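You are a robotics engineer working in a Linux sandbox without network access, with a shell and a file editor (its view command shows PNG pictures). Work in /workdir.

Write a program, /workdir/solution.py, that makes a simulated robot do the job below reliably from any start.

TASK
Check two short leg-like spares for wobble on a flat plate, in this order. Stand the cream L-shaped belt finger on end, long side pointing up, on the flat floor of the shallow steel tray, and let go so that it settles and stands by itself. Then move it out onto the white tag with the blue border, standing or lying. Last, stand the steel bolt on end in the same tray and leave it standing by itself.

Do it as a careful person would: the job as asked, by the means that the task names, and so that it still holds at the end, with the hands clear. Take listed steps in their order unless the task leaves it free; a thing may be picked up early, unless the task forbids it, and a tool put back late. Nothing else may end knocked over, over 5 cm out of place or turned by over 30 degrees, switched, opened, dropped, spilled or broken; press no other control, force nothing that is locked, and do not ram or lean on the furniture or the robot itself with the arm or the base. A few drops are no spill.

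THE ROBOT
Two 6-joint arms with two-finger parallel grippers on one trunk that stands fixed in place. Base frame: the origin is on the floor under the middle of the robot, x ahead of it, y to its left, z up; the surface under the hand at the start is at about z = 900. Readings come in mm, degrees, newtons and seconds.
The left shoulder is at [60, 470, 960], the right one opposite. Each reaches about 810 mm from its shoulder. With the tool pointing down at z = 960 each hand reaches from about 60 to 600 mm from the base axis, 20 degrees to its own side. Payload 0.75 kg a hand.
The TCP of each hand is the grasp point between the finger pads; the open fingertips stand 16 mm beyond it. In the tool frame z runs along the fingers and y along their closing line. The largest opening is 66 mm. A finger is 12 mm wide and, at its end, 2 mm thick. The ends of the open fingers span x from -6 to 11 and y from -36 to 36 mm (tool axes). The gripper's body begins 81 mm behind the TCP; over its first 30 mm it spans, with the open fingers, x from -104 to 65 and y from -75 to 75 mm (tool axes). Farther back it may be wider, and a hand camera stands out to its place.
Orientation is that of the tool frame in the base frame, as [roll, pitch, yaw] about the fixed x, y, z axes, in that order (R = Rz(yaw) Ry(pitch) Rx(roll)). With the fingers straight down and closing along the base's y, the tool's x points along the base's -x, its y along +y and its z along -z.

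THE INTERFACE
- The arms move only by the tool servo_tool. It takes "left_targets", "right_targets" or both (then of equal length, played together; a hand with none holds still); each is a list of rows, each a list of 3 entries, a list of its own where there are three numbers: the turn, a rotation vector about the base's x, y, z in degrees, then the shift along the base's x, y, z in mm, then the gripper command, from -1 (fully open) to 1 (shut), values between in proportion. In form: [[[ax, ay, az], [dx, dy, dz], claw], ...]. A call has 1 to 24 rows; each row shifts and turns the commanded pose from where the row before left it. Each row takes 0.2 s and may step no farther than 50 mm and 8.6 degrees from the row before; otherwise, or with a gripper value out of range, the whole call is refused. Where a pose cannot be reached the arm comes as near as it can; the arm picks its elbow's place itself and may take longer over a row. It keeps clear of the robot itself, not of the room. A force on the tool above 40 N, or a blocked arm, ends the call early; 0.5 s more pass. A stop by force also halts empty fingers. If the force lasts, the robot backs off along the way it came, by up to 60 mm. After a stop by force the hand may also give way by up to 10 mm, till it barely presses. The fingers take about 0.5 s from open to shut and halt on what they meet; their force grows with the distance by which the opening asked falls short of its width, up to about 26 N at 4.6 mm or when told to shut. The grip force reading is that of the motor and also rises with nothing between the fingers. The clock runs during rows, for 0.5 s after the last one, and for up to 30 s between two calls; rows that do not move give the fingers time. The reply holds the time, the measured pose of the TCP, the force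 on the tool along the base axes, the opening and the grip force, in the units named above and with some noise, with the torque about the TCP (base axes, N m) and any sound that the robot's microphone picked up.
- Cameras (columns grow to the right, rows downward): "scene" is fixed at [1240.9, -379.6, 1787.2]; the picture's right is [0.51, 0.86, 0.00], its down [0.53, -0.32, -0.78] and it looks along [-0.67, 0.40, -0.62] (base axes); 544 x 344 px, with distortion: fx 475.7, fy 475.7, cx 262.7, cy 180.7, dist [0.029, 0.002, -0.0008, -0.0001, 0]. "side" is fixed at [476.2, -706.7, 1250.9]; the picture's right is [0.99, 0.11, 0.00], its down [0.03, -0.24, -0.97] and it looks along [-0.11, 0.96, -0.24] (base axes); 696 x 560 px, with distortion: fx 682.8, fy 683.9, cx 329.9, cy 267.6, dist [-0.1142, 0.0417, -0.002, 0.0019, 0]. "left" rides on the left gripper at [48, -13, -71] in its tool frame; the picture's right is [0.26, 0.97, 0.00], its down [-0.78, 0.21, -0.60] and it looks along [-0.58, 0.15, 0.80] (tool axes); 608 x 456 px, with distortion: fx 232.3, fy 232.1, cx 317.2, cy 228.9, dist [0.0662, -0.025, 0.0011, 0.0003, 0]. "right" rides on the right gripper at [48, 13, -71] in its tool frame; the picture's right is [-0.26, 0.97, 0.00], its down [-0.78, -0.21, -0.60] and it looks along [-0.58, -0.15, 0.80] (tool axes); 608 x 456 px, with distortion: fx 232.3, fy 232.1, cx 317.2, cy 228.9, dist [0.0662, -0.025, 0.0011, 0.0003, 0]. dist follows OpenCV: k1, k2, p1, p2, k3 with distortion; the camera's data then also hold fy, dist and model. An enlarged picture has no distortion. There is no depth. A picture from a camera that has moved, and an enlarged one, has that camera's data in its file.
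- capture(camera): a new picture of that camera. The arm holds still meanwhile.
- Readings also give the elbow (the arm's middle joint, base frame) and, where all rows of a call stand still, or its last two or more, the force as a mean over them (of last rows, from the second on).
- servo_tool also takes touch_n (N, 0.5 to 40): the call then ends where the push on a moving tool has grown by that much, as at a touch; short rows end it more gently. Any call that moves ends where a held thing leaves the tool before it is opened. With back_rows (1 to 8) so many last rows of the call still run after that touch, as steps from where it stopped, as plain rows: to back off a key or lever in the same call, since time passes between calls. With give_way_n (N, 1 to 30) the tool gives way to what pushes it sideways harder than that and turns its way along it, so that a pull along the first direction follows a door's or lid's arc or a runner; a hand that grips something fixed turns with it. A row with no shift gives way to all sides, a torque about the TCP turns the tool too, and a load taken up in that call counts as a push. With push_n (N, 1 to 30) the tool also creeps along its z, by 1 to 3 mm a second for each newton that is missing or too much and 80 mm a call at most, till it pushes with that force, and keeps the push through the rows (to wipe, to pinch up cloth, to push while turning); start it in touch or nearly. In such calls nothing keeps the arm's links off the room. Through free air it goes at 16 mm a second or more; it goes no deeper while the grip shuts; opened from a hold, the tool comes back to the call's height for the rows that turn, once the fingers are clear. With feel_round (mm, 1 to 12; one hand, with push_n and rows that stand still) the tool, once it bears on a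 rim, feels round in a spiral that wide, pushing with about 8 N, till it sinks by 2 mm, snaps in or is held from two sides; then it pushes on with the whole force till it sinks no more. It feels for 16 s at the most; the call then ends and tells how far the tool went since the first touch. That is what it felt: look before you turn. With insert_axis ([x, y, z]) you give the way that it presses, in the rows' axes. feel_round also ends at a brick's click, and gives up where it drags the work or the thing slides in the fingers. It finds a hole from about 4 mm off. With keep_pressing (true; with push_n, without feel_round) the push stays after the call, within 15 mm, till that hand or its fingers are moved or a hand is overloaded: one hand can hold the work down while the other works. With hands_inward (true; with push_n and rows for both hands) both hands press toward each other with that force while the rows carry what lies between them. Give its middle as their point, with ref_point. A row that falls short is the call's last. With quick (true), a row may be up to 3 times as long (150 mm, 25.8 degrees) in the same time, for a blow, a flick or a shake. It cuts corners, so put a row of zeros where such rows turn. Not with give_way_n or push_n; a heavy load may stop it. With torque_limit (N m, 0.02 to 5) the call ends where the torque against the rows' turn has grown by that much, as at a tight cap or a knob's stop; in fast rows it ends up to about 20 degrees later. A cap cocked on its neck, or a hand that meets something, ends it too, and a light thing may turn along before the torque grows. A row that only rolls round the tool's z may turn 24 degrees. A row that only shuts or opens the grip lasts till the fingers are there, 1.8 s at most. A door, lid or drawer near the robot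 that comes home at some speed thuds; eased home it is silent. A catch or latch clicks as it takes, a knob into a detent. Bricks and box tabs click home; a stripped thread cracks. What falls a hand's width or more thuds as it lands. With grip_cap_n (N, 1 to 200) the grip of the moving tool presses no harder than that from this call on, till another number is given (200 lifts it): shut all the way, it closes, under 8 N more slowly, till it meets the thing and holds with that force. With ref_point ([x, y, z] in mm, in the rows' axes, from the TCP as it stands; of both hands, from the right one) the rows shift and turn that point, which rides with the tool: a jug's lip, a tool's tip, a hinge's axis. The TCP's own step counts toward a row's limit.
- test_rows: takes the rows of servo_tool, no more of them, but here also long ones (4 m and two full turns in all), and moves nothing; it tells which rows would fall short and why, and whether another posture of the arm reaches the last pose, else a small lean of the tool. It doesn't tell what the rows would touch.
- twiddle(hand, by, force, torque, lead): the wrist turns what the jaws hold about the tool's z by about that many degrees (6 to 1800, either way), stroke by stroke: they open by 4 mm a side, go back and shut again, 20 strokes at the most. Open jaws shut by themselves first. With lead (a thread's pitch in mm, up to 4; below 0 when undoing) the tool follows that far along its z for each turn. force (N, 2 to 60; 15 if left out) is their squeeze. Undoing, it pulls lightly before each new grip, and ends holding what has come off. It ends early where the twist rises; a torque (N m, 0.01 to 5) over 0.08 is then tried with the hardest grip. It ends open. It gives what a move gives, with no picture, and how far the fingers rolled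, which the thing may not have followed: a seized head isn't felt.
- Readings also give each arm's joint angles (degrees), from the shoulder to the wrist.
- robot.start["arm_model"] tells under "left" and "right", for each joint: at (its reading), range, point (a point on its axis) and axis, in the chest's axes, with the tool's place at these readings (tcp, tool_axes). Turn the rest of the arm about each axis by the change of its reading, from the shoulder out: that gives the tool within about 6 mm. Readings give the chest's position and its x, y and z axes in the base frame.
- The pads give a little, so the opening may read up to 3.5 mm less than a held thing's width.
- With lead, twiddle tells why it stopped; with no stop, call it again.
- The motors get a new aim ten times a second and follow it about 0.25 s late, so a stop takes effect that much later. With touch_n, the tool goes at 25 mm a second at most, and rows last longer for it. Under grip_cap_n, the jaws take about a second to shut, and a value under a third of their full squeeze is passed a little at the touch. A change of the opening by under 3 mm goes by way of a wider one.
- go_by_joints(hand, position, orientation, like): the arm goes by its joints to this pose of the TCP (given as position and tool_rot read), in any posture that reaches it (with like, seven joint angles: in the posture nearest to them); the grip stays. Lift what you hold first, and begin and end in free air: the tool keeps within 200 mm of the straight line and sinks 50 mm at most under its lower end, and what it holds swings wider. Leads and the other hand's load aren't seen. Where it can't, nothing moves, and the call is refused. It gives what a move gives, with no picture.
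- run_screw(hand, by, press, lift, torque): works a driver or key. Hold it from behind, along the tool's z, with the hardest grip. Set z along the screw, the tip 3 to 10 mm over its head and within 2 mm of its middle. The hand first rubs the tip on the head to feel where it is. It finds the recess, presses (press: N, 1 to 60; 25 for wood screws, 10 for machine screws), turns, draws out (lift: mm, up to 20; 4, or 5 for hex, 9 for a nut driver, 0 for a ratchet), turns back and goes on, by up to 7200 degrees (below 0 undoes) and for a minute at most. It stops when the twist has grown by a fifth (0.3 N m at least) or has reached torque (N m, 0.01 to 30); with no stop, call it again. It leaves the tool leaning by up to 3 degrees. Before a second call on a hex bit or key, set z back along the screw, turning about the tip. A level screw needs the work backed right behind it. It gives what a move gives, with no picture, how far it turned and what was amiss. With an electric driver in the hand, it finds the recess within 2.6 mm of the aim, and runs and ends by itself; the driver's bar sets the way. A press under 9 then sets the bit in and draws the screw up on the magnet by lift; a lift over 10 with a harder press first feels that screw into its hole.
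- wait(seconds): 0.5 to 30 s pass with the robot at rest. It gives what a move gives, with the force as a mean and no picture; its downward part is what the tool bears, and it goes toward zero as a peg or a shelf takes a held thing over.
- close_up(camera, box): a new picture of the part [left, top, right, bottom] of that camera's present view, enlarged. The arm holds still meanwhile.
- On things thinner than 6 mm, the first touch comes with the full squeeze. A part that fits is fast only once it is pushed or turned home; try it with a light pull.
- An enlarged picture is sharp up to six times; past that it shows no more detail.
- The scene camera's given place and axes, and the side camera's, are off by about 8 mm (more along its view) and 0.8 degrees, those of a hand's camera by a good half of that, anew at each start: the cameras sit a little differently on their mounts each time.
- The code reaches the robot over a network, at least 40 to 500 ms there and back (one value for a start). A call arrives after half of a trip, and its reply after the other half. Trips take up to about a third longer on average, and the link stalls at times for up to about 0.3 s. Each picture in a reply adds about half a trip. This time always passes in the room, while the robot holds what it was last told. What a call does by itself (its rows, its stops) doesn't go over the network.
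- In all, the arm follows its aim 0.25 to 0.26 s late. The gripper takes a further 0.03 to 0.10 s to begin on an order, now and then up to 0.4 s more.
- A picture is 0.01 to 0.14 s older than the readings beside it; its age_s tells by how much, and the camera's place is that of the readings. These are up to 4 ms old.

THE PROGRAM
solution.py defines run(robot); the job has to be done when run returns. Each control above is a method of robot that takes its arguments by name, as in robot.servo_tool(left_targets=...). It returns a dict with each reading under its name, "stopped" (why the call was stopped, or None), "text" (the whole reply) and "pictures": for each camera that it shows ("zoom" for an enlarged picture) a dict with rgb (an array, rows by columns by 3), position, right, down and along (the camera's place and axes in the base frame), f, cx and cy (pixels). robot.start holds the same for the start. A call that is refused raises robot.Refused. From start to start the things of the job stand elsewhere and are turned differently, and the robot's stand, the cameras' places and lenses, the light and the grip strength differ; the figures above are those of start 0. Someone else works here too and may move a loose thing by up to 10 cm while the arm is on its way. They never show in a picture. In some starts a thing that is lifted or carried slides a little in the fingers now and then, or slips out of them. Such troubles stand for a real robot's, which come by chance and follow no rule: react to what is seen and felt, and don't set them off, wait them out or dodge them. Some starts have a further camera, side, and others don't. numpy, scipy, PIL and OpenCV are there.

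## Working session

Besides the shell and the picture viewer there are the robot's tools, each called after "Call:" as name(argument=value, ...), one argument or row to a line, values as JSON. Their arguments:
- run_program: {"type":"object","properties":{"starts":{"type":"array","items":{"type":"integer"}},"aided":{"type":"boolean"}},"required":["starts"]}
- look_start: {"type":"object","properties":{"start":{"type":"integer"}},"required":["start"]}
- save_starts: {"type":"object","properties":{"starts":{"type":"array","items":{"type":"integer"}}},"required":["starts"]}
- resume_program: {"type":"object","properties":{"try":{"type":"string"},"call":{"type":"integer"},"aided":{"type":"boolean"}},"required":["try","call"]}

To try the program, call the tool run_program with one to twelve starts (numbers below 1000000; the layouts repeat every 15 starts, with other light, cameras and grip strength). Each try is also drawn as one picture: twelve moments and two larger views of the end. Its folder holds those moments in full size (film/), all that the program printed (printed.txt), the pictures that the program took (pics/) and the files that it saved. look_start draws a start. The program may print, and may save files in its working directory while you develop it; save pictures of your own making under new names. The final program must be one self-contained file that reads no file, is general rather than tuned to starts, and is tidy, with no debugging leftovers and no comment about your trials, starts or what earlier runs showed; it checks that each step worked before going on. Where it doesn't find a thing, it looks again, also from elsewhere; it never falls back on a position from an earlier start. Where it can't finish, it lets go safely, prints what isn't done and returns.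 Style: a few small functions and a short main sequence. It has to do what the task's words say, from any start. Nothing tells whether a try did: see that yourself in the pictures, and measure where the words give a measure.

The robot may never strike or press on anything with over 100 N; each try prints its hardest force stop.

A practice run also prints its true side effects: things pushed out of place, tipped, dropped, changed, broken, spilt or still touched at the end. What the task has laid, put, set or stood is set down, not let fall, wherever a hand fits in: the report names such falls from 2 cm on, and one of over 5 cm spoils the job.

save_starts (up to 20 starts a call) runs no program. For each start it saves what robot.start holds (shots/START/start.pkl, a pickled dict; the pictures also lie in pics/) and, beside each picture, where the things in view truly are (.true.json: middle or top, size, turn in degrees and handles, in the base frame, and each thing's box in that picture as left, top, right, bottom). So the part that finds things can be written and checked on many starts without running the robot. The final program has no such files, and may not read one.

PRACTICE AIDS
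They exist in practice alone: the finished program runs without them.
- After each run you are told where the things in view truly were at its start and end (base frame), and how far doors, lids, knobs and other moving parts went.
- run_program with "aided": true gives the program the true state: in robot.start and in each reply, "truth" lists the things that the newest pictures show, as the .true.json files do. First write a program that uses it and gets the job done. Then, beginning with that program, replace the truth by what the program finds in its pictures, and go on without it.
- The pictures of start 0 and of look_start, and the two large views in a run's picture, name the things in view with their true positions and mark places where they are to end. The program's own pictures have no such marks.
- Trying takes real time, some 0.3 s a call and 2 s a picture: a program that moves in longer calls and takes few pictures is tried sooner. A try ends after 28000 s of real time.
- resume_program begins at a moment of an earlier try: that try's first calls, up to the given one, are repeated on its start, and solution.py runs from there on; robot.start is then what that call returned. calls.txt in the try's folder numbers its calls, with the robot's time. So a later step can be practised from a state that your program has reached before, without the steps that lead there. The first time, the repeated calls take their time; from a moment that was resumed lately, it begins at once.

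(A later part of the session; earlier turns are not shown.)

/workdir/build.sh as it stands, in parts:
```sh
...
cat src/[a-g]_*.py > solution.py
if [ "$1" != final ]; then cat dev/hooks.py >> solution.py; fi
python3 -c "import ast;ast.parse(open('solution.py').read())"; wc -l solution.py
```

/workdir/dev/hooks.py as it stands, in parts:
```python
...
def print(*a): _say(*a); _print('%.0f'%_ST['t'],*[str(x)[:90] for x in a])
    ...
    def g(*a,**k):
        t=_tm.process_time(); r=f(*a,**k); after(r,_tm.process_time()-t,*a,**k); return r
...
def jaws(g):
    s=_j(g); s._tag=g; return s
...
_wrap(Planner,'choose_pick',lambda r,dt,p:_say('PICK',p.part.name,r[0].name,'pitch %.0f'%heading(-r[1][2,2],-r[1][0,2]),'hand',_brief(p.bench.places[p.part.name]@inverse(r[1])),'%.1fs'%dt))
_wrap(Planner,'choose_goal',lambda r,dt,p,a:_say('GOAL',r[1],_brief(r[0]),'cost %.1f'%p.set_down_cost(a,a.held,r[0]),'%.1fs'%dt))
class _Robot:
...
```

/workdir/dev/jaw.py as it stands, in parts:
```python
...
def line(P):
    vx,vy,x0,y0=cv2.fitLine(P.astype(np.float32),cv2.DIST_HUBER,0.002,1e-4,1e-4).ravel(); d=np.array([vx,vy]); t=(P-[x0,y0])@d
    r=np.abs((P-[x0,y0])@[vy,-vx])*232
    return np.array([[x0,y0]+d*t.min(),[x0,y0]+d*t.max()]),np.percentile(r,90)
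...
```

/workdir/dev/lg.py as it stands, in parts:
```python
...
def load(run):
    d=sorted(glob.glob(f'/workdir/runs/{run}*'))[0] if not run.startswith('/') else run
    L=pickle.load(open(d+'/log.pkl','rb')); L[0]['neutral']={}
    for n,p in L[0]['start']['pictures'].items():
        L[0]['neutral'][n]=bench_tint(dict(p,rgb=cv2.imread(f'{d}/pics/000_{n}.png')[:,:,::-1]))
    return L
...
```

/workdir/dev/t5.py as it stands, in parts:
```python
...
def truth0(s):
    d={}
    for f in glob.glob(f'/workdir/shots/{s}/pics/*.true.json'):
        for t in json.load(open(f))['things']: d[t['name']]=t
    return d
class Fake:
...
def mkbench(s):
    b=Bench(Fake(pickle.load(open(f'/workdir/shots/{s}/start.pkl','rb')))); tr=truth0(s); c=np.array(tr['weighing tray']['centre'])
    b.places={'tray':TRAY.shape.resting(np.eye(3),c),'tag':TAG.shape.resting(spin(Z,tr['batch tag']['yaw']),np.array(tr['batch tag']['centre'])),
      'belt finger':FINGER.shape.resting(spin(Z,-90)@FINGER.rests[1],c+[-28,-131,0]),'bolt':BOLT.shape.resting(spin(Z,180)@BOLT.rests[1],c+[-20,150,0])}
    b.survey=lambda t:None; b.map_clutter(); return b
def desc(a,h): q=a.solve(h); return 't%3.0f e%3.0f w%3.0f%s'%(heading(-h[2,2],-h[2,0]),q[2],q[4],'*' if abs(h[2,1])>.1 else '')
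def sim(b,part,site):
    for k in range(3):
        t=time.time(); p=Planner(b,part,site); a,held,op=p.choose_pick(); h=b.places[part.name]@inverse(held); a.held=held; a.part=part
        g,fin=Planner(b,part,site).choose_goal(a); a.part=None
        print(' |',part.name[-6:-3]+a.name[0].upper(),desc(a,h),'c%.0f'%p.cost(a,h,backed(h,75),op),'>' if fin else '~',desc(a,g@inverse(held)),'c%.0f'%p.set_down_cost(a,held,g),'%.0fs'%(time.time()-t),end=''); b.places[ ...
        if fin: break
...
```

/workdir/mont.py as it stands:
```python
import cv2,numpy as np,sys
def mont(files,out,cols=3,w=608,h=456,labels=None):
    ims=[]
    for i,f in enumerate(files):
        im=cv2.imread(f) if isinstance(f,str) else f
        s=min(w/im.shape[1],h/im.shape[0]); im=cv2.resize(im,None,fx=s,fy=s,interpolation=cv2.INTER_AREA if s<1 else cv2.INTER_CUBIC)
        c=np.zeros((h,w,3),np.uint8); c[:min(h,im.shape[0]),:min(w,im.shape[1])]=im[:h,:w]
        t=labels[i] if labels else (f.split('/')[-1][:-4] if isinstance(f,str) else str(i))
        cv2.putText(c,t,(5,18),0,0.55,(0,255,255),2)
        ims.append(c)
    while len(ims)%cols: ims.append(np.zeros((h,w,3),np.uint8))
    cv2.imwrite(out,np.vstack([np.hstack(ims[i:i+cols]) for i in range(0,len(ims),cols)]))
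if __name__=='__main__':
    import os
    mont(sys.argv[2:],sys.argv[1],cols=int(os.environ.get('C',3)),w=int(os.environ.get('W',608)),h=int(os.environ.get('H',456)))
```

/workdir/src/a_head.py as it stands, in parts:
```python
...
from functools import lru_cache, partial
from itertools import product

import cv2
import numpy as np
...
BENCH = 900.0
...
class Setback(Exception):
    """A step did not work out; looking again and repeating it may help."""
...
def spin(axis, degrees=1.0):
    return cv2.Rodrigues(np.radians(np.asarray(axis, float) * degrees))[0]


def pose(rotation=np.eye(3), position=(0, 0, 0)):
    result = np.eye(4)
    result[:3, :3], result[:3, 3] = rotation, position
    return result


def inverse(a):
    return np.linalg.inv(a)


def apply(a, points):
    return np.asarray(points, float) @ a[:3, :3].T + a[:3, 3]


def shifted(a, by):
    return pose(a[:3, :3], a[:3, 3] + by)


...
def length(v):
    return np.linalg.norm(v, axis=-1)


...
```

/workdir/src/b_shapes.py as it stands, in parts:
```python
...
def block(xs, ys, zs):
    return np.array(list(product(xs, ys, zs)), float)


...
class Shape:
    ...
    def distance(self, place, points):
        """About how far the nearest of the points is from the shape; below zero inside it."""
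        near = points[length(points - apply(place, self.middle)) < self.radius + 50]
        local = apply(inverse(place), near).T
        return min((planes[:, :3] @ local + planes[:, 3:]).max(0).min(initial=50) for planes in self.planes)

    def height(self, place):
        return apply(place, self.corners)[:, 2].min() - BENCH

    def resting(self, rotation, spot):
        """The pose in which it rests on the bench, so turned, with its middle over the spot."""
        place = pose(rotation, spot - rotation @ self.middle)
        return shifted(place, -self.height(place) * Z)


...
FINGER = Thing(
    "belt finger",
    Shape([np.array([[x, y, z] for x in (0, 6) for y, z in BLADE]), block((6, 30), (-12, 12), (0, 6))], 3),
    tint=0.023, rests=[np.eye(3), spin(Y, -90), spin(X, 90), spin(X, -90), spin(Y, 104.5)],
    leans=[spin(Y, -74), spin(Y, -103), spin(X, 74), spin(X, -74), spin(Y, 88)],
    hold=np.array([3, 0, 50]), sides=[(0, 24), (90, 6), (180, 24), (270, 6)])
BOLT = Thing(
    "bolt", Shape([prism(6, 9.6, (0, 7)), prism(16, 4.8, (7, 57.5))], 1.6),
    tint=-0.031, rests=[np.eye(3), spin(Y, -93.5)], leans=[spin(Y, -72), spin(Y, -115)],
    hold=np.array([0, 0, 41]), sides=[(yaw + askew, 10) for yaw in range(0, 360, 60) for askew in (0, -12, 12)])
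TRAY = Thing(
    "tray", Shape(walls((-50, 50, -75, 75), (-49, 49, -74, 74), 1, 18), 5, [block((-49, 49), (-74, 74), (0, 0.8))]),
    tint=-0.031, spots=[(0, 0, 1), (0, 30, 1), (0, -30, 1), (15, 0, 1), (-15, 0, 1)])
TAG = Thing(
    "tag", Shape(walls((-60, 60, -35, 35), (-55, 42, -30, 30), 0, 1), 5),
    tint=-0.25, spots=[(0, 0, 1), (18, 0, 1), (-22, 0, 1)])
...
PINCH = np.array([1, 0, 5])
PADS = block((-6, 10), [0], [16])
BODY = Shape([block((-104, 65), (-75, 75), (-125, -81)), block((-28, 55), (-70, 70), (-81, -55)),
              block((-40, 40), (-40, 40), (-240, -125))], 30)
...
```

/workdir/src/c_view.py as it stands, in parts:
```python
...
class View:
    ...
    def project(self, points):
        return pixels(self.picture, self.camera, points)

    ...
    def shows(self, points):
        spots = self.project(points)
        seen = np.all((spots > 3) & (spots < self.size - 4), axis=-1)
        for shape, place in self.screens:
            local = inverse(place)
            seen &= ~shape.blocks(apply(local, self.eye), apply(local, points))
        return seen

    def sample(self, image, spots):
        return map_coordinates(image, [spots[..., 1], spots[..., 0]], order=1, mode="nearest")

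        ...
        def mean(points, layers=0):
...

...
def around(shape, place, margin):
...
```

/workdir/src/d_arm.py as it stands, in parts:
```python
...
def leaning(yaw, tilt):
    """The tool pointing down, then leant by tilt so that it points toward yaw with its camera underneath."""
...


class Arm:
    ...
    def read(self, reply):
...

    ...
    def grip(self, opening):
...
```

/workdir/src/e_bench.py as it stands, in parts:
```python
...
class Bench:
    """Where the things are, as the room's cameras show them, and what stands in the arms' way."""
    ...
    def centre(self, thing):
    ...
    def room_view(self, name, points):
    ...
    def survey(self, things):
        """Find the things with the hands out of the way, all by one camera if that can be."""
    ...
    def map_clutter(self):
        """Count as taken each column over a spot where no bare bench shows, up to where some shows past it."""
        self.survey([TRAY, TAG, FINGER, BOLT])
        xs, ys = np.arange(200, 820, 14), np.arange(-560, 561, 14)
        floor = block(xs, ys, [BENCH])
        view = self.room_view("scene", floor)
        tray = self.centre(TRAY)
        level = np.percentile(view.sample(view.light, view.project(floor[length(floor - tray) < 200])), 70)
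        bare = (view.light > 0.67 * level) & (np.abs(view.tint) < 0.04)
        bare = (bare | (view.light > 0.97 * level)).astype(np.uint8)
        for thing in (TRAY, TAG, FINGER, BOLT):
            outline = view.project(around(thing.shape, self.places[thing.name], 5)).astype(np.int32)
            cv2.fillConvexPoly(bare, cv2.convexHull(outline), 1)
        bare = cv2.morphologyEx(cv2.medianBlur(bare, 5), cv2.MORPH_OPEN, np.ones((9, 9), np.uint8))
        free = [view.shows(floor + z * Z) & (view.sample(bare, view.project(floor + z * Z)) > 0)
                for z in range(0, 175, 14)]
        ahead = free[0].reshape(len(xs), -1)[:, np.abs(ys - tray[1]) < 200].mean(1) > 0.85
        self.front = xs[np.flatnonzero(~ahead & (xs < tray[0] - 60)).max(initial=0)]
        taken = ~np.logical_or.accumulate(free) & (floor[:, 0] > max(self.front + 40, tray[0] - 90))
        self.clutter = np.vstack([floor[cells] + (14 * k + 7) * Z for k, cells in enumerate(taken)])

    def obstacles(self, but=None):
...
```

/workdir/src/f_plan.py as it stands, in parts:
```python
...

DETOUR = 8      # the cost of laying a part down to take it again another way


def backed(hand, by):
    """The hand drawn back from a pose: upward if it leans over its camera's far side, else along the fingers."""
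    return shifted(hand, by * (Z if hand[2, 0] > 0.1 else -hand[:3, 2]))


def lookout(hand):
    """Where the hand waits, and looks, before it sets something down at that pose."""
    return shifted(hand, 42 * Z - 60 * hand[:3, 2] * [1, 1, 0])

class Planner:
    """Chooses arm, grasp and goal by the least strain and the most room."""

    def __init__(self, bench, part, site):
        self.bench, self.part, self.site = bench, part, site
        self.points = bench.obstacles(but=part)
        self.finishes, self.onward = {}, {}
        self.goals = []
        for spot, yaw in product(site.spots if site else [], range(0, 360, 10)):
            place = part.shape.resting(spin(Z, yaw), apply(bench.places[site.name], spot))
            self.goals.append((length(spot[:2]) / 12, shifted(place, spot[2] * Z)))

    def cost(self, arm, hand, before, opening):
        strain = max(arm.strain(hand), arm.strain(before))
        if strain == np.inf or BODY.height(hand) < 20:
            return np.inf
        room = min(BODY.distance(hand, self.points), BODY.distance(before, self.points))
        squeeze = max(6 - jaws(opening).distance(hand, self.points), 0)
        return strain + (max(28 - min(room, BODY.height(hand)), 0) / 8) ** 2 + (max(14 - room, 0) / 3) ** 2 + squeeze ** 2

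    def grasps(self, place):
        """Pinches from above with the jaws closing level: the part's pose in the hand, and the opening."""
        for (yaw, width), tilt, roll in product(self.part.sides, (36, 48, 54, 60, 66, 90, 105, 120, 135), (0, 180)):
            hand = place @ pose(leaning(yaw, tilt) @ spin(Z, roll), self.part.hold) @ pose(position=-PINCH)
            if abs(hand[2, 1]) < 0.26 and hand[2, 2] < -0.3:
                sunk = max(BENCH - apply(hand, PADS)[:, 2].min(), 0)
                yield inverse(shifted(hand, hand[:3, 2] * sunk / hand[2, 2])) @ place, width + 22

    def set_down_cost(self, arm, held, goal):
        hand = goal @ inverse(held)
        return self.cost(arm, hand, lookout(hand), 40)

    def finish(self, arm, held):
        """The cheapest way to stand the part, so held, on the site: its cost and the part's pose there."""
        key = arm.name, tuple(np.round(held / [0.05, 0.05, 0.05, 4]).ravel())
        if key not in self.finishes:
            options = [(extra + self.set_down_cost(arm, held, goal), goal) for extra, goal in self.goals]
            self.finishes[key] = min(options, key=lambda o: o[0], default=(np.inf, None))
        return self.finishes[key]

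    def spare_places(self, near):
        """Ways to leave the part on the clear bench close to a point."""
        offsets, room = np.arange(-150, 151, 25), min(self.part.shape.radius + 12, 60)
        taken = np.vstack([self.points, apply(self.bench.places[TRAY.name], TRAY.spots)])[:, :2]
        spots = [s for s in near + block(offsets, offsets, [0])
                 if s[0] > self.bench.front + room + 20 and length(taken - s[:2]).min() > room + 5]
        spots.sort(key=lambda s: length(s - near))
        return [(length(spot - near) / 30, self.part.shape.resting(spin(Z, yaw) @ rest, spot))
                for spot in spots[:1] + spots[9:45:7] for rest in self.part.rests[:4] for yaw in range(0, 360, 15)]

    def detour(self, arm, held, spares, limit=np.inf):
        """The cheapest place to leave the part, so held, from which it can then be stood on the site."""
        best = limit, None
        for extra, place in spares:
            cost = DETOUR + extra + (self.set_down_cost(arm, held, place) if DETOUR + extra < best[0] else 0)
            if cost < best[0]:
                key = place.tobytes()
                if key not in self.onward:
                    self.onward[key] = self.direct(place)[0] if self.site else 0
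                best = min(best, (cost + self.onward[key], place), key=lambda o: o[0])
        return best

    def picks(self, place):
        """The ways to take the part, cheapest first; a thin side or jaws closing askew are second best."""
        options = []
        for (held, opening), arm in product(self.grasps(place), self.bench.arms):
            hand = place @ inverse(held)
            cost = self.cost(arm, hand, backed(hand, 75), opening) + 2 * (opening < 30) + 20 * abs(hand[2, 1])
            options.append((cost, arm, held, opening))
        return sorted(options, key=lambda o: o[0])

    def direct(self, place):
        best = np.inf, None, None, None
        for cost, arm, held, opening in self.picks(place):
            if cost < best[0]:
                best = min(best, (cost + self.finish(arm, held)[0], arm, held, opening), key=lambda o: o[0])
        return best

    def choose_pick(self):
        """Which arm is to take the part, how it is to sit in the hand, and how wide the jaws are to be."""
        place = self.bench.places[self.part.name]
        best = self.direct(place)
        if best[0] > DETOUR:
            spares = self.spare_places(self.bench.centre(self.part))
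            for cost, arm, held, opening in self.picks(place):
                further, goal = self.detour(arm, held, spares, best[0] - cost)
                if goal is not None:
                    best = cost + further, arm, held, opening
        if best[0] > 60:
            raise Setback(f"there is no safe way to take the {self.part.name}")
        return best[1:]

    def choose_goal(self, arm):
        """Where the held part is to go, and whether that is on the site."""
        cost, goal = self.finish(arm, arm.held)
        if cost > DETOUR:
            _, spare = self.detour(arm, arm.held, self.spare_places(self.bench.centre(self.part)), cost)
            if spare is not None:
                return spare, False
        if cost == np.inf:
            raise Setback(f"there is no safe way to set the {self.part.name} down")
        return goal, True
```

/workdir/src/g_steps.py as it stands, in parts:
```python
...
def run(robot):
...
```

View /workdir/m.png

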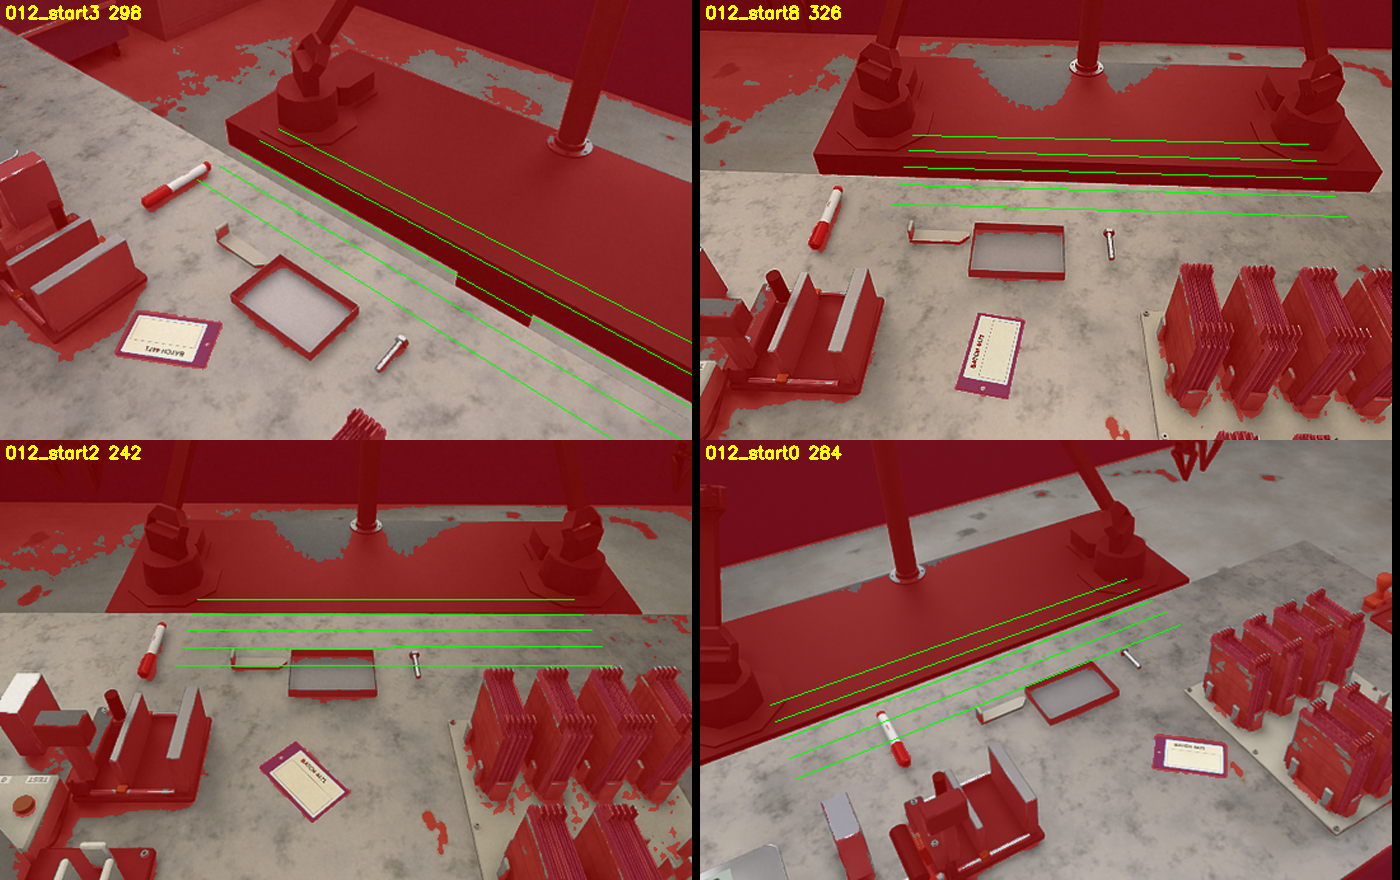

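```bash
cd /workdir; cat > dev/t12.py <<'EOF'
import sys; sys.path.insert(0,'/workdir/dev')
from t5 import *
def logbench(run):
    d=sorted(glob.glob(f'/workdir/runs/{run}*'))[0]; L=pickle.load(open(d+'/log.pkl','rb'))
    m=[e for e in L if e['kind']=='map'][0]; b=Bench(Fake(L[0]['start'])); s=int(run.split('start')[1])%15
    off=(np.array(truth0(s)['weighing tray']['centre'])-m['places']['tray'][:3,3])*[1,1,0]
    b.places={k:shifted(v,off) for k,v in m['places'].items()}; b.clutter=m['clutter']+off; b.front=m['front']+off[0]
    return b
if __name__=='__main__':
    b=logbench(sys.argv[1]); b.places['belt finger']=FINGER.shape.resting(np.eye(3),b.centre(TAG))
    p=Planner(b,BOLT,TRAY); place=b.places['bolt']; print(b.centre(BOLT))
    picks=[o for o in p.picks(place) if o[0]<80]
    for c,a,h,op in picks[:10]: print('%.1f'%c,a.name,desc(a,place@inverse(h)),'finish %.1f'%p.finish(a,h)[0])
    t=time.time()
    for x in range(390,540,30):
        row=[]
        for y in range(20,330,30):
            best=(np.inf,'')
            for yaw in range(0,360,15):
                pl=BOLT.shape.resting(spin(Z,yaw)@BOLT.rests[1],np.array([x,y,900.]))
                cs=[(c+p.set_down_cost(a,h,pl),desc(a,place@inverse(h))[:4]) for c,a,h,op in picks[:4]]
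                c=min(cs)
                if c[0]<best[0]:
                    best=min(best,(c[0]+p.direct(pl)[0],'%s/%3d'%(c[1],yaw)))
            row.append('%3.0f %8s'%best)
        print(x,'|'.join(row))
    print(time.time()-t)
EOF
python3 dev/t12.py 012_start3
```

```text
[469.2  49.3 907.2]
0.8 left t 42 e 74 w 54 finish inf
3.2 left t 27 e 61 w 64 finish inf
4.4 left t 27 e 73 w 49* finish inf
6.0 left t-27 e 74 w 48* finish inf
10.6 left t-27 e 61 w 64 finish inf
10.9 left t 12 e 59 w 64* finish inf
18.0 left t-12 e 60 w 64* finish inf
30.8 left t 27 e 45 w 80* finish inf
390   5 t 42/ 75|  5 t 42/ 75|  7 t 42/ 45|  9 t 27/ 45|  7 t 27/ 45|  9 t 27/ 45| 18 t-27/300| 19 t-27/300| 74 t-27/300|228 t 27/ 30|445 t 27/ 15
420   8 t 42/ 75| 13 t 42/ 90| 19 t 27/ 45| 15 t 27/ 45| 11 t 27/ 45| 42 t 27/ 45| 68 t-27/300|168 t 27/ 45|318 t-27/ 30|513 t 27/345|702 t-27/  0
450  14 t 42/ 75| 23 t 27/ 75| 43 t 27/ 75| 28 t 27/ 45| 51 t 27/ 45|134 t 27/ 45|178 t 27/ 45|354 t 27/ 45|623 t 27/ 75|772 t 27/ 45|897 t-27/ 30
480  44 t 27/ 90| 59 t 27/ 75|219 t 27/225|130 t 27/ 60|179 t 27/ 45|190 t 27/ 45|474 t 27/ 45|696 t 42/ 90|816 t 42/ 45|883 t 42/ 45|1130 t 42/ 45
510 inf         |inf         |inf         |269 t 27/240|381 t 27/ 60|588 t-27/255|767 t 27/ 75|868 t 27/ 45|1046 t 42/ 90|1104 t 42/ 90|1156 t 42/270
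78.79203009605408
```

```bash
cd /workdir; cp -r src src_v2; python3 - <<'EOF'
import re
s=open('src/f_plan.py').read()
a=s.index('class Planner'); 
s=s[:a]+'''class Planner:
    """Chooses arm, grasp and goal by the least strain and the most room."""

    def __init__(self, bench, part, site):
        self.bench, self.part, self.points = bench, part, bench.obstacles(but=part)
        self.finishes, self.onward, self.goals = {}, {}, []
        for spot, yaw in product(site.spots, range(0, 360, 10)):
            place = part.shape.resting(spin(Z, yaw), apply(bench.places[site.name], spot))
            self.goals.append((length(spot[:2]) / 12, shifted(place, spot[2] * Z)))

    def cost(self, arm, hand, approach, opening, limit=np.inf):
        """What it costs to bring the hand to that pose; infinite as soon as it is known to pass the limit."""
        strain = arm.strain(hand)
        if strain >= limit or BODY.height(hand) < 20:
            return np.inf
        strain = max(strain, arm.strain(approach(hand)))
        if strain >= limit:
            return np.inf
        room = min(BODY.distance(hand, self.points), BODY.distance(approach(hand), self.points))
        lacks = (28 - min(room, BODY.height(hand))) / 8, (14 - room) / 3, 6 - jaws(opening).distance(hand, self.points)
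        return strain + np.square(np.maximum(lacks, 0)).sum()

    def put(self, arm, held, places, limit=np.inf, onward=lambda place: 0):
        """The cheapest of the places to put the part, so held: the whole cost and the part's pose there."""
        best = limit, None
        for extra, place in places:
            if extra < best[0]:
                cost = extra + self.cost(arm, place @ inverse(held), lookout, 40, best[0] - extra)
                if cost < best[0] and cost + onward(place) < best[0]:
                    best = cost + onward(place), place
        return best

    def finish(self, arm, held):
        key = arm.name, tuple(np.round(held / [0.05, 0.05, 0.05, 4]).ravel())
        if key not in self.finishes:
            self.finishes[key] = self.put(arm, held, self.goals)
        return self.finishes[key]

    def picks(self, place):
        """Level pinches from above, each with a handicap for a thin side or for jaws closing askew."""
        for (yaw, width), tilt, roll in product(self.part.sides, (36, 48, 54, 60, 66, 90, 105, 120, 135), (0, 180)):
            hand = place @ pinch(*self.part.hold, yaw, tilt, roll)
            if abs(hand[2, 1]) < 0.26 and hand[2, 2] < -0.3:
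                hand = shifted(hand, hand[:3, 2] * max(BENCH - apply(hand, PADS)[:, 2].min(), 0) / hand[2, 2])
                for arm in self.bench.arms:
                    yield 2 * (width < 8) + 20 * abs(hand[2, 1]), (arm, inverse(hand) @ place, width + 22)

    def take(self, place, pick, limit=np.inf):
        arm, held, opening = pick
        return self.cost(arm, place @ inverse(held), backed, opening, limit)

    def direct(self, place, limit):
        """The cheapest pick that lets the part be stood on the site without changing grip."""
        best = limit, None
        for handicap, pick in self.picks(place):
            cost = handicap + self.finish(*pick[:2])[0]
            if cost < best[0]:
                best = min(best, (cost + self.take(place, pick, best[0] - cost), pick), key=first)
        return best

    def regrip(self, place):
        if place.tobytes() not in self.onward:
            self.onward[place.tobytes()] = self.direct(place, RISKY)[0]
        return self.onward[place.tobytes()]

    def spare_places(self):
        """Ways to leave the part on the clear bench not far from where it was, the nearest first."""
        shape, near, offsets = self.part.shape, self.bench.centre(self.part), np.arange(-180, 181, 30)
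        taken = np.vstack([self.points, apply(self.bench.places[TRAY.name], TRAY.spots)])[:, :2]
        spots = [s for s in near + block(offsets, offsets, [0])
                 if s[0] > self.bench.front + shape.radius and length(taken - s[:2]).min() > shape.radius + 17]
        return [(DETOUR + length(spot - near) / 30, shape.resting(spin(Z, yaw) @ rest, spot))
                for spot in sorted(spots, key=lambda s: length(s - near))
                for rest in self.part.rests[:4] for yaw in range(0, 360, 15)]

    def choose_pick(self):
        """Which arm is to take the part, how it is to sit in the hand, and how wide the jaws are to be."""
        place = self.bench.places[self.part.name]
        best = self.direct(place, RISKY)
        if best[0] > DETOUR:
            spares, picks = self.spare_places(), [(h + self.take(place, pick), pick) for h, pick in self.picks(place)]
            for cost, pick in sorted(picks, key=first):
                further, spare = self.put(*pick[:2], spares, best[0] - cost, self.regrip)
                if spare is not None:
                    best = cost + further, pick
        if best[1] is None:
            raise Setback(f"there is no safe way to take the {self.part.name}")
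        return best[1]

    def choose_goal(self, arm):
        """Where the held part is to go, and whether that is on the site."""
        cost, goal = self.finish(arm, arm.held)
        spare = self.put(arm, arm.held, self.spare_places(), cost, self.regrip)[1] if cost > DETOUR else None
        if spare is None and goal is None:
            raise Setback(f"there is no safe way to set the {self.part.name} down")
        return (goal, True) if spare is None else (spare, False)

'''
s=s.replace('''DETOUR = 8      # the cost of laying a part down to take it again another way

''','''DETOUR = 8      # the cost of laying a part down to take it again another way
RISKY = 60      # plans that cost this much are not begun
first = itemgetter(0)


@lru_cache(None)
def pinch(x, y, z, yaw, tilt, roll):
    return pose(leaning(yaw, tilt) @ spin(Z, roll), (x, y, z)) @ pose(position=-PINCH)

''').replace('def backed(hand, by):','def backed(hand, by=75):')
open('src/f_plan.py','w').write(s)
s=open('src/a_head.py').read().replace('from itertools import product\n','from itertools import product\nfrom operator import itemgetter\n'); open('src/a_head.py','w').write(s)
s=open('src/e_bench.py').read()
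s=s.replace('''        self.front = xs[np.flatnonzero(~ahead & (xs < tray[0] - 60)).max(initial=0)]
        taken = ~np.logical_or.accumulate(free) & (floor[:, 0] > max(self.front + 40, tray[0] - 90))
''','''        edge = xs[np.flatnonzero(~ahead & (xs < tray[0] - 60)).max(initial=0)]
        self.front = max(edge + 50, tray[0] - 110)
        taken = ~np.logical_or.accumulate(free) & (floor[:, 0] > self.front + 10)
''')
open('src/e_bench.py','w').write(s)
s=open('dev/t5.py').read()
s=s.replace("p.cost(a,h,backed(h,75),op)","p.cost(a,h,backed,op)").replace("p.set_down_cost(a,held,g)","p.cost(a,g@inverse(held),lookout,40)").replace("'>' if fin else '~',","'>' if fin else '~%s'%apply(g,part.shape.middle)[:2].round(),")
open('dev/t5.py','w').write(s)
s=open('dev/hooks.py').read().replace("p.set_down_cost(a,a.held,r[0])","p.cost(a,r[0]@inverse(a.held),lookout,40)"); open('dev/hooks.py','w').write(s)
EOF
cd dev; (python3 t5.py 0 1 2 3 4 5 6 7 > /tmp/a.txt &  python3 t5.py 8 9 10 11 12 13 14 > /tmp/b.txt; wait); cat /tmp/a.txt /tmp/b.txt
```

```text
 0 334 | finL t 36 e 71 w 50 c7 > t-54 e 81 w 72 c0 1s | finL t 54 e 81 w 70 c2 > t 54 e 67 w 26 c1 1s | bL t 12 e102 w 56 c0 ~[420. 250.] t 12 e 90 w 78 c0 7s | bL t-33 e117 w 47 c0 > t 60 e101 w 52 c0 3s
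 1 330.0 | finL t 36 e 71 w 50 c7 > t-54 e 81 w 72 c0 1s | finL t 48 e 79 w 69 c1 > t 48 e 78 w 30 c0 2s | bL t 12 e102 w 56 c0 ~[420. 250.] t 12 e 90 w 78 c0 10s | bL t-33 e117 w 47 c0 > t 60 e101 w 52 c0 4s
 2 330.0 | finR t-24 e 80 w 89 c0 > t 66 e102 w 54 c1 1s | finR t 54 e 96 w 49 c0 > t 54 e 67 w 23 c2 2s | bL t 27 e 72 w 62 c0 ~[390.  50.] t 27 e 62 w 81 c7 11s | bR t-33 e 79 w 39 c1 > t 60 e 93 w 63 c0 3s
 3 380.0 | finR t-24 e 66 w 93 c6 > t 66 e 95 w 50 c0 1s | finR t 54 e 88 w 47 c0 > t 54 e 67 w 45 c1 2s
 8 380.0 | finR t-24 e 77 w 87 c1 > t 66 e106 w 46 c1 1s | finR t 54 e 99 w 41 c0 > t 54 e 64 w 28 c1 1s | bL t 42 e 57 w 61 c5 ~[440.   0.] t 42 e 73 w 49 c1 12s | bR t-28 e 76 w 45* c2 > t 66 e102 w 55 c2 3s
 9 404 | finL t 36 e 71 w 50 c7 > t-54 e 81 w 72 c0 1s | finL t 48 e 79 w 69 c1 > t 48 e 78 w 30 c0 2s | bL t  3 e 90 w 73 c1 ~[450. 250.] t  3 e 94 w 65 c0 10s | bL t-33 e118 w 35 c0 > t 60 e101 w 52 c0 3s
10 330.0 | finR t-24 e 80 w 89 c0 > t 66 e102 w 54 c1 1s | finR t 60 e 99 w 51 c1 > t 60 e 67 w 22 c2 1s | bL t 27 e 72 w 62 c0 ~[390.  50.] t 27 e 77 w 61 c0 16s | bR t-27 e 70 w 50 c5 > t 66 e 95 w 65 c1 3s
11 330.0 | finL t 36 e 71 w 50 c7 > t-54 e 81 w 72 c0 1s | finL t 48 e 79 w 69 c1 > t 48 e 69 w 28 c0 2s | bL t  3 e 90 w 73 c1 ~[420. 250.] t  3 e100 w 64 c0 9s | bL t-33 e117 w 47 c0 > t 60 e101 w 52 c0 4s
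12 330.0 | finR t-24 e 80 w 89 c0 > t 66 e102 w 54 c1 1s | finR t 54 e 96 w 49 c0 > t 54 e 68 w 29 c1 2s | bL t 27 e 72 w 62 c0 ~[390. 140.] t 27 e 82 w 77 c1 13s | bL t-33 e 80 w 81 c0 > t 60 e 70 w 35 c1 3s
13 330.0 | finL t 36 e 71 w 50 c7 > t-54 e 81 w 72 c0 1s | finL t 54 e 81 w 70 c2 > t 54 e 68 w 25 c1 2s | bL t-12 e102 w 56 c1 ~[420. 250.] t-12 e 88 w 80 c0 9s | bL t-33 e124 w 34 c0 > t 60 e101 w 52 c0 3s
14 330.0 | finR t-24 e 80 w 89 c0 > t 66 e102 w 54 c1 1s | finR t 54 e 96 w 49 c0 > t 54 e 68 w 27 c1 2s | bL t 27 e 72 w 62 c0 ~[390. 140.] t 27 e 82 w 77 c2 19s | bL t-33 e 80 w 81 c0 > t 60 e 70 w 35 c1 3sTraceback (most recent call last):
  File "/workdir/dev/t5.py", line 32, in <module>
    for part,site in ((FINGER,TRAY),(FINGER,TAG),(BOLT,TRAY)): sim(b,part,site)
                                                               ~~~^^^^^^^^^^^^^
  File "/workdir/dev/t5.py", line 25, in sim
    t=time.time(); p=Planner(b,part,site); a,held,op=p.choose_pick(); h=b.places[part.name]@inverse(held); a.held=held; a.part=part
                                                     ~~~~~~~~~~~~~^^
  File "<string>", line 808, in choose_pick
Setback: there is no safe way to take the bolt
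```

```bash
cd /workdir; python3 - <<'EOF'
import pickle,glob,json,numpy as np
for s in range(20):
    st=pickle.load(open(f'shots/{s}/start.pkl','rb'))
    print(s,st['left_position'],st['left_tool_rot'],st['right_position'],st['right_tool_rot'],'side' in st['pictures'],np.round(st['pictures']['scene']['position']))
d={}
for f in glob.glob('shots/3/pics/*.true.json'):
    for t in json.load(open(f))['things']: d[t['name']]=t
for k,t in d.items(): print(k,{a:b for a,b in t.items() if a in('centre','size','yaw','top')})
EOF
```

```text
0 [308.6, 282.5, 1168.8] [179.7, -0.5, 179.9] [282.1, -68.4, 1085.8] [-179.4, -0.4, 180.0] True [1241. -380. 1787.]
1 [282.4, 214.1, 1139.3] [179.5, -0.3, 179.9] [287.7, -35.8, 1086.2] [-179.3, -0.4, -179.9] True [ 954. -189. 1580.]
2 [285.6, 51.7, 1085.4] [179.3, -0.4, 179.9] [361.8, -300.8, 1087.8] [-179.8, -0.4, -179.9] True [1071. -111. 1553.]
3 [283.7, 59.5, 1085.7] [179.4, -0.4, 179.9] [346.0, -236.2, 1087.9] [-179.6, -0.3, -179.9] True [ 870.  308. 1567.]
4 [275.7, 222.9, 1142.0] [179.5, -0.4, -180.0] [288.5, -34.0, 1085.6] [-179.4, -0.3, -180.0] True [1125.  157. 1506.]
5 [289.9, 16.3, 1084.5] [179.2, -0.4, 179.9] [269.1, -230.6, 1165.7] [-179.6, -0.4, 180.0] True [ 738. -369. 1667.]
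6 [286.0, 51.2, 1085.8] [179.4, -0.3, -180.0] [275.9, -223.2, 1151.9] [-179.6, -0.2, -179.9] True [1114. -140. 1430.]
7 [303.4, 182.8, 1086.8] [179.5, -0.5, 180.0] [279.7, -77.1, 1085.3] [-179.3, -0.4, -180.0] True [ 806. -379. 1560.]
8 [286.3, 49.1, 1085.7] [179.2, -0.3, 180.0] [404.3, -369.6, 1087.3] [-179.7, -0.6, -179.9] True [1073. -141. 1585.]
9 [307.7, 284.3, 1145.6] [179.7, -0.3, 180.0] [287.4, -41.5, 1085.5] [-179.3, -0.4, -179.9] True [1028.  -68. 1530.]
10 [279.4, 76.4, 1085.9] [179.3, -0.4, 179.9] [302.3, -185.3, 1087.9] [-179.7, -0.3, -180.0] True [1009. -479. 1492.]
11 [397.7, 316.2, 1088.1] [179.9, -0.4, 179.9] [284.4, -55.9, 1085.6] [-179.4, -0.3, -179.9] True [1002.  -93. 1562.]
12 [282.6, 64.7, 1085.4] [179.3, -0.5, 179.9] [284.6, -211.5, 1145.8] [-179.6, -0.3, -179.9] True [ 903.  577. 1798.]
13 [349.1, 231.5, 1086.8] [179.5, -0.5, 180.0] [287.8, -38.3, 1085.4] [-179.3, -0.4, -180.0] True [1011.    4. 1629.]
14 [284.1, 60.6, 1085.5] [179.4, -0.4, 179.9] [288.5, -206.3, 1129.8] [-179.6, -0.3, -180.0] True [ 807. -409. 1615.]
15 [294.4, 196.7, 1126.0] [179.6, -0.5, 179.9] [288.9, -26.0, 1085.3] [-179.3, -0.4, -179.9] True [ 804.  674. 2008.]
16 [312.6, 278.5, 1087.8] [179.6, -0.4, 179.9] [289.6, -17.1, 1085.9] [-179.4, -0.3, -179.9] True [ 224. -544. 1475.]
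17 [283.0, 64.8, 1085.7] [179.3, -0.4, -180.0] [306.0, -178.7, 1130.6] [-179.6, -0.4, -180.0] True [ 920.  192. 1628.]
18 [288.4, 31.7, 1085.6] [179.3, -0.4, 179.9] [277.7, -220.8, 1152.0] [-179.6, -0.2, -179.9] True [ 950. -191. 1635.]
19 [287.5, 207.9, 1142.9] [179.6, -0.4, 180.0] [289.4, -20.6, 1085.4] [-179.3, -0.4, -179.9] True [ 740.  690. 2003.]
spare belt finger {'centre': [462.0, -231.0, 915.0], 'size': [24.0, 98.0, 30.0], 'yaw': 0.0}
weighing tray inside {'top': [490.0, -100.0, 901.0], 'size': [98.0, 148.0], 'yaw': 0.0}
batch tag {'centre': [635.0, -190.0, 901.0], 'size': [120.0, 70.0, 2.0], 'yaw': -59.0}
bolt {'centre': [470.0, 50.0, 909.0], 'size': [58.0, 20.0, 17.0], 'yaw': 0.0}
weighing tray {'centre': [490.0, -100.0, 909.0], 'size': [100.0, 150.0, 18.0], 'yaw': 0.0}
marker pen {'centre': [430.0, -430.0, 909.0], 'size': [135.0, 20.0, 18.0], 'yaw': 0.0}
gauge jaw {'centre': [660.0, -394.0, 952.0]}
plate group {'centre': [675.0, 205.0, 983.0], 'size': [118.0, 38.0, 151.0], 'yaw': 0.0}
setting block {'centre': [620.0, -555.0, 950.0], 'size': [80.0, 38.0, 100.0], 'yaw': 0.0}
```

```bash
cd /workdir; ls src src_v2; grep -n "def map_clutter" -A 26 src/e_bench.py; grep -n "RISKY" src/*.py | head
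```

```text
src:
a_head.py
b_shapes.py
c_view.py
d_arm.py
e_bench.py
f_plan.py
g_steps.py

src_v2:
a_head.py
b_shapes.py
c_view.py
d_arm.py
e_bench.py
f_plan.py
g_steps.py
89:    def map_clutter(self):
90-        """Count as taken each column over a spot where no bare bench shows, up to where some shows past it."""
91-        self.survey([TRAY, TAG, FINGER, BOLT])
92-        xs, ys = np.arange(200, 820, 14), np.arange(-560, 561, 14)
93-        floor = block(xs, ys, [BENCH])
94-        view = self.room_view("scene", floor)
95-        tray = self.centre(TRAY)
96-        level = np.percentile(view.sample(view.light, view.project(floor[length(floor - tray) < 200])), 70)
97-        bare = (view.light > 0.67 * level) & (np.abs(view.tint) < 0.04)
98-        bare = (bare | (view.light > 0.97 * level)).astype(np.uint8)
99-        for thing in (TRAY, TAG, FINGER, BOLT):
100-            outline = view.project(around(thing.shape, self.places[thing.name], 5)).astype(np.int32)
101-            cv2.fillConvexPoly(bare, cv2.convexHull(outline), 1)
102-        bare = cv2.morphologyEx(cv2.medianBlur(bare, 5), cv2.MORPH_OPEN, np.ones((9, 9), np.uint8))
103-        free = [view.shows(floor + z * Z) & (view.sample(bare, view.project(floor + z * Z)) > 0)
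104-                for z in range(0, 175, 14)]
105-        ahead = free[0].reshape(len(xs), -1)[:, np.abs(ys - tray[1]) < 200].mean(1) > 0.85
106-        edge = xs[np.flatnonzero(~ahead & (xs < tray[0] - 60)).max(initial=0)]
107-        self.front = max(edge + 50, tray[0] - 110)
108-        taken = ~np.logical_or.accumulate(free) & (floor[:, 0] > self.front + 10)
109-        self.clutter = np.vstack([floor[cells] + (14 * k + 7) * Z for k, cells in enumerate(taken)])
110-
111-    def obstacles(self, but=None):
112-        things = [t for t in (TRAY, FINGER, BOLT) if t.name in self.places and t is not but]
113-        return np.vstack([self.clutter] + [apply(self.places[t.name], t.shape.points[::2]) for t in things])
114-
115-    def travel(self, arm, target):
src/f_plan.py:4:RISKY = 60      # plans that cost this much are not begun
src/f_plan.py:85:            self.onward[place.tobytes()] = self.direct(place, RISKY)[0]
src/f_plan.py:101:        best = self.direct(place, RISKY)
```

```bash
cd /workdir; python3 - <<'EOF'
s=open('src/e_bench.py').read()
a=s.index('    def map_clutter'); b=s.index('    def obstacles')
s=s[:a]+'''    def open_air(self, view, columns, doubt):
        """Which points the view shows bare bench through; doubt is how many degrees its aim may be off."""
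        floor = columns[0][view.shows(columns[0])]
        level = np.percentile(view.sample(view.light, view.project(floor[length(floor - self.centre(TRAY)) < 250])), 70)
        bare = (view.light > 0.67 * level) & (np.abs(view.tint) < 0.04)
        bare = (bare | (view.light > 0.97 * level)).astype(np.uint8)
        for thing in (TRAY, TAG, FINGER, BOLT):
            outline = view.project(around(thing.shape, self.places[thing.name], 5 + 8 * doubt)).astype(np.int32)
            cv2.fillConvexPoly(bare, cv2.convexHull(outline), 1)
        bare = cv2.morphologyEx(cv2.medianBlur(bare, 5), cv2.MORPH_OPEN, np.ones((9, 9), np.uint8))
        bare = cv2.distanceTransform(bare, cv2.DIST_L2, 3) > np.radians(doubt) * view.picture["f"]
        return np.array([view.shows(layer) & view.sample(bare, view.project(layer)) for layer in columns])

    def map_clutter(self):
        """Count as taken each column over a spot where no bare bench shows, up to where some shows past it."""
        xs, ys = np.arange(200, 820, 14), np.arange(-560, 561, 14)
        columns = np.array([block(xs, ys, [BENCH + z]) for z in range(0, 175, 14)])
        hand_views = [arm.view(columns[0]) for arm in self.arms]
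        self.survey([TRAY, TAG, FINGER, BOLT])
        view, tray = self.room_view("scene", columns[0]), self.centre(TRAY)
        free, beyond = self.open_air(view, columns, 0), ~np.array([view.shows(layer) for layer in columns])
        for view in filter(None, hand_views):
            free |= beyond & self.open_air(view, columns, 3)
        ahead = free[0].reshape(len(xs), -1)[:, np.abs(ys - tray[1]) < 200].mean(1) > 0.85
        edge = xs[np.flatnonzero(~ahead & (xs < tray[0] - 60)).max(initial=0)]
        self.front = max(edge + 50, tray[0] - 110)
        self.clutter = columns[~np.logical_or.accumulate(free) & (columns[..., 0] > self.front + 10)] + 7 * Z

'''+s[b:]
open('src/e_bench.py','w').write(s)
EOF
cat > dev/t13.py <<'EOF'
# clutter maps from saved starts, with true boxes
import sys; sys.path.insert(0,'/workdir/dev')
from t5 import *
sys.path.insert(0,'/workdir'); from mont import mont
ims=[];lab=[]
for s in map(int,sys.argv[1:]):
    b=mkbench(s); c=b.clutter
    H=np.zeros((45,81)); ix=((c[:,0]-200)/14+.5).astype(int); iy=((c[:,1]+560)/14+.5).astype(int); np.maximum.at(H,(ix,iy),c[:,2]-893)
    im=cv2.resize(cv2.applyColorMap((H*1.35).astype(np.uint8),cv2.COLORMAP_JET),None,fx=7,fy=7,interpolation=cv2.INTER_NEAREST)
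    for n,t in truth0(s).items():
        if 'size' in t and 'centre' in t:
            P=np.array(t['centre'])+(block((-.5,.5),(-.5,.5),[0])*t['size'])@spin(Z,t['yaw']).T
            cv2.polylines(im,[cv2.convexHull(((P[:,1::-1]-[-567,193])/2).astype(np.int32))],True,(255,255,255),1)
    cv2.line(im,(0,int((b.front-193)/2)),(600,int((b.front-193)/2)),(0,255,255),1)
    P=b.robot.start['pictures']; ims+=[P['scene']['rgb'][:,:,::-1].copy(),P['left']['rgb'][:,:,::-1].copy(),P['right']['rgb'][:,:,::-1].copy(),im]; lab+=[str(s),'','','']
mont(ims,'/workdir/m.png',4,400,250,lab)
EOF
grep -n "def mont" dev/*.py mont.py; python3 dev/t13.py 3 5 7 10 2>&1 | tail -5
```

```text
mont.py:2:def mont(files,out,cols=3,w=608,h=456,labels=None):
```

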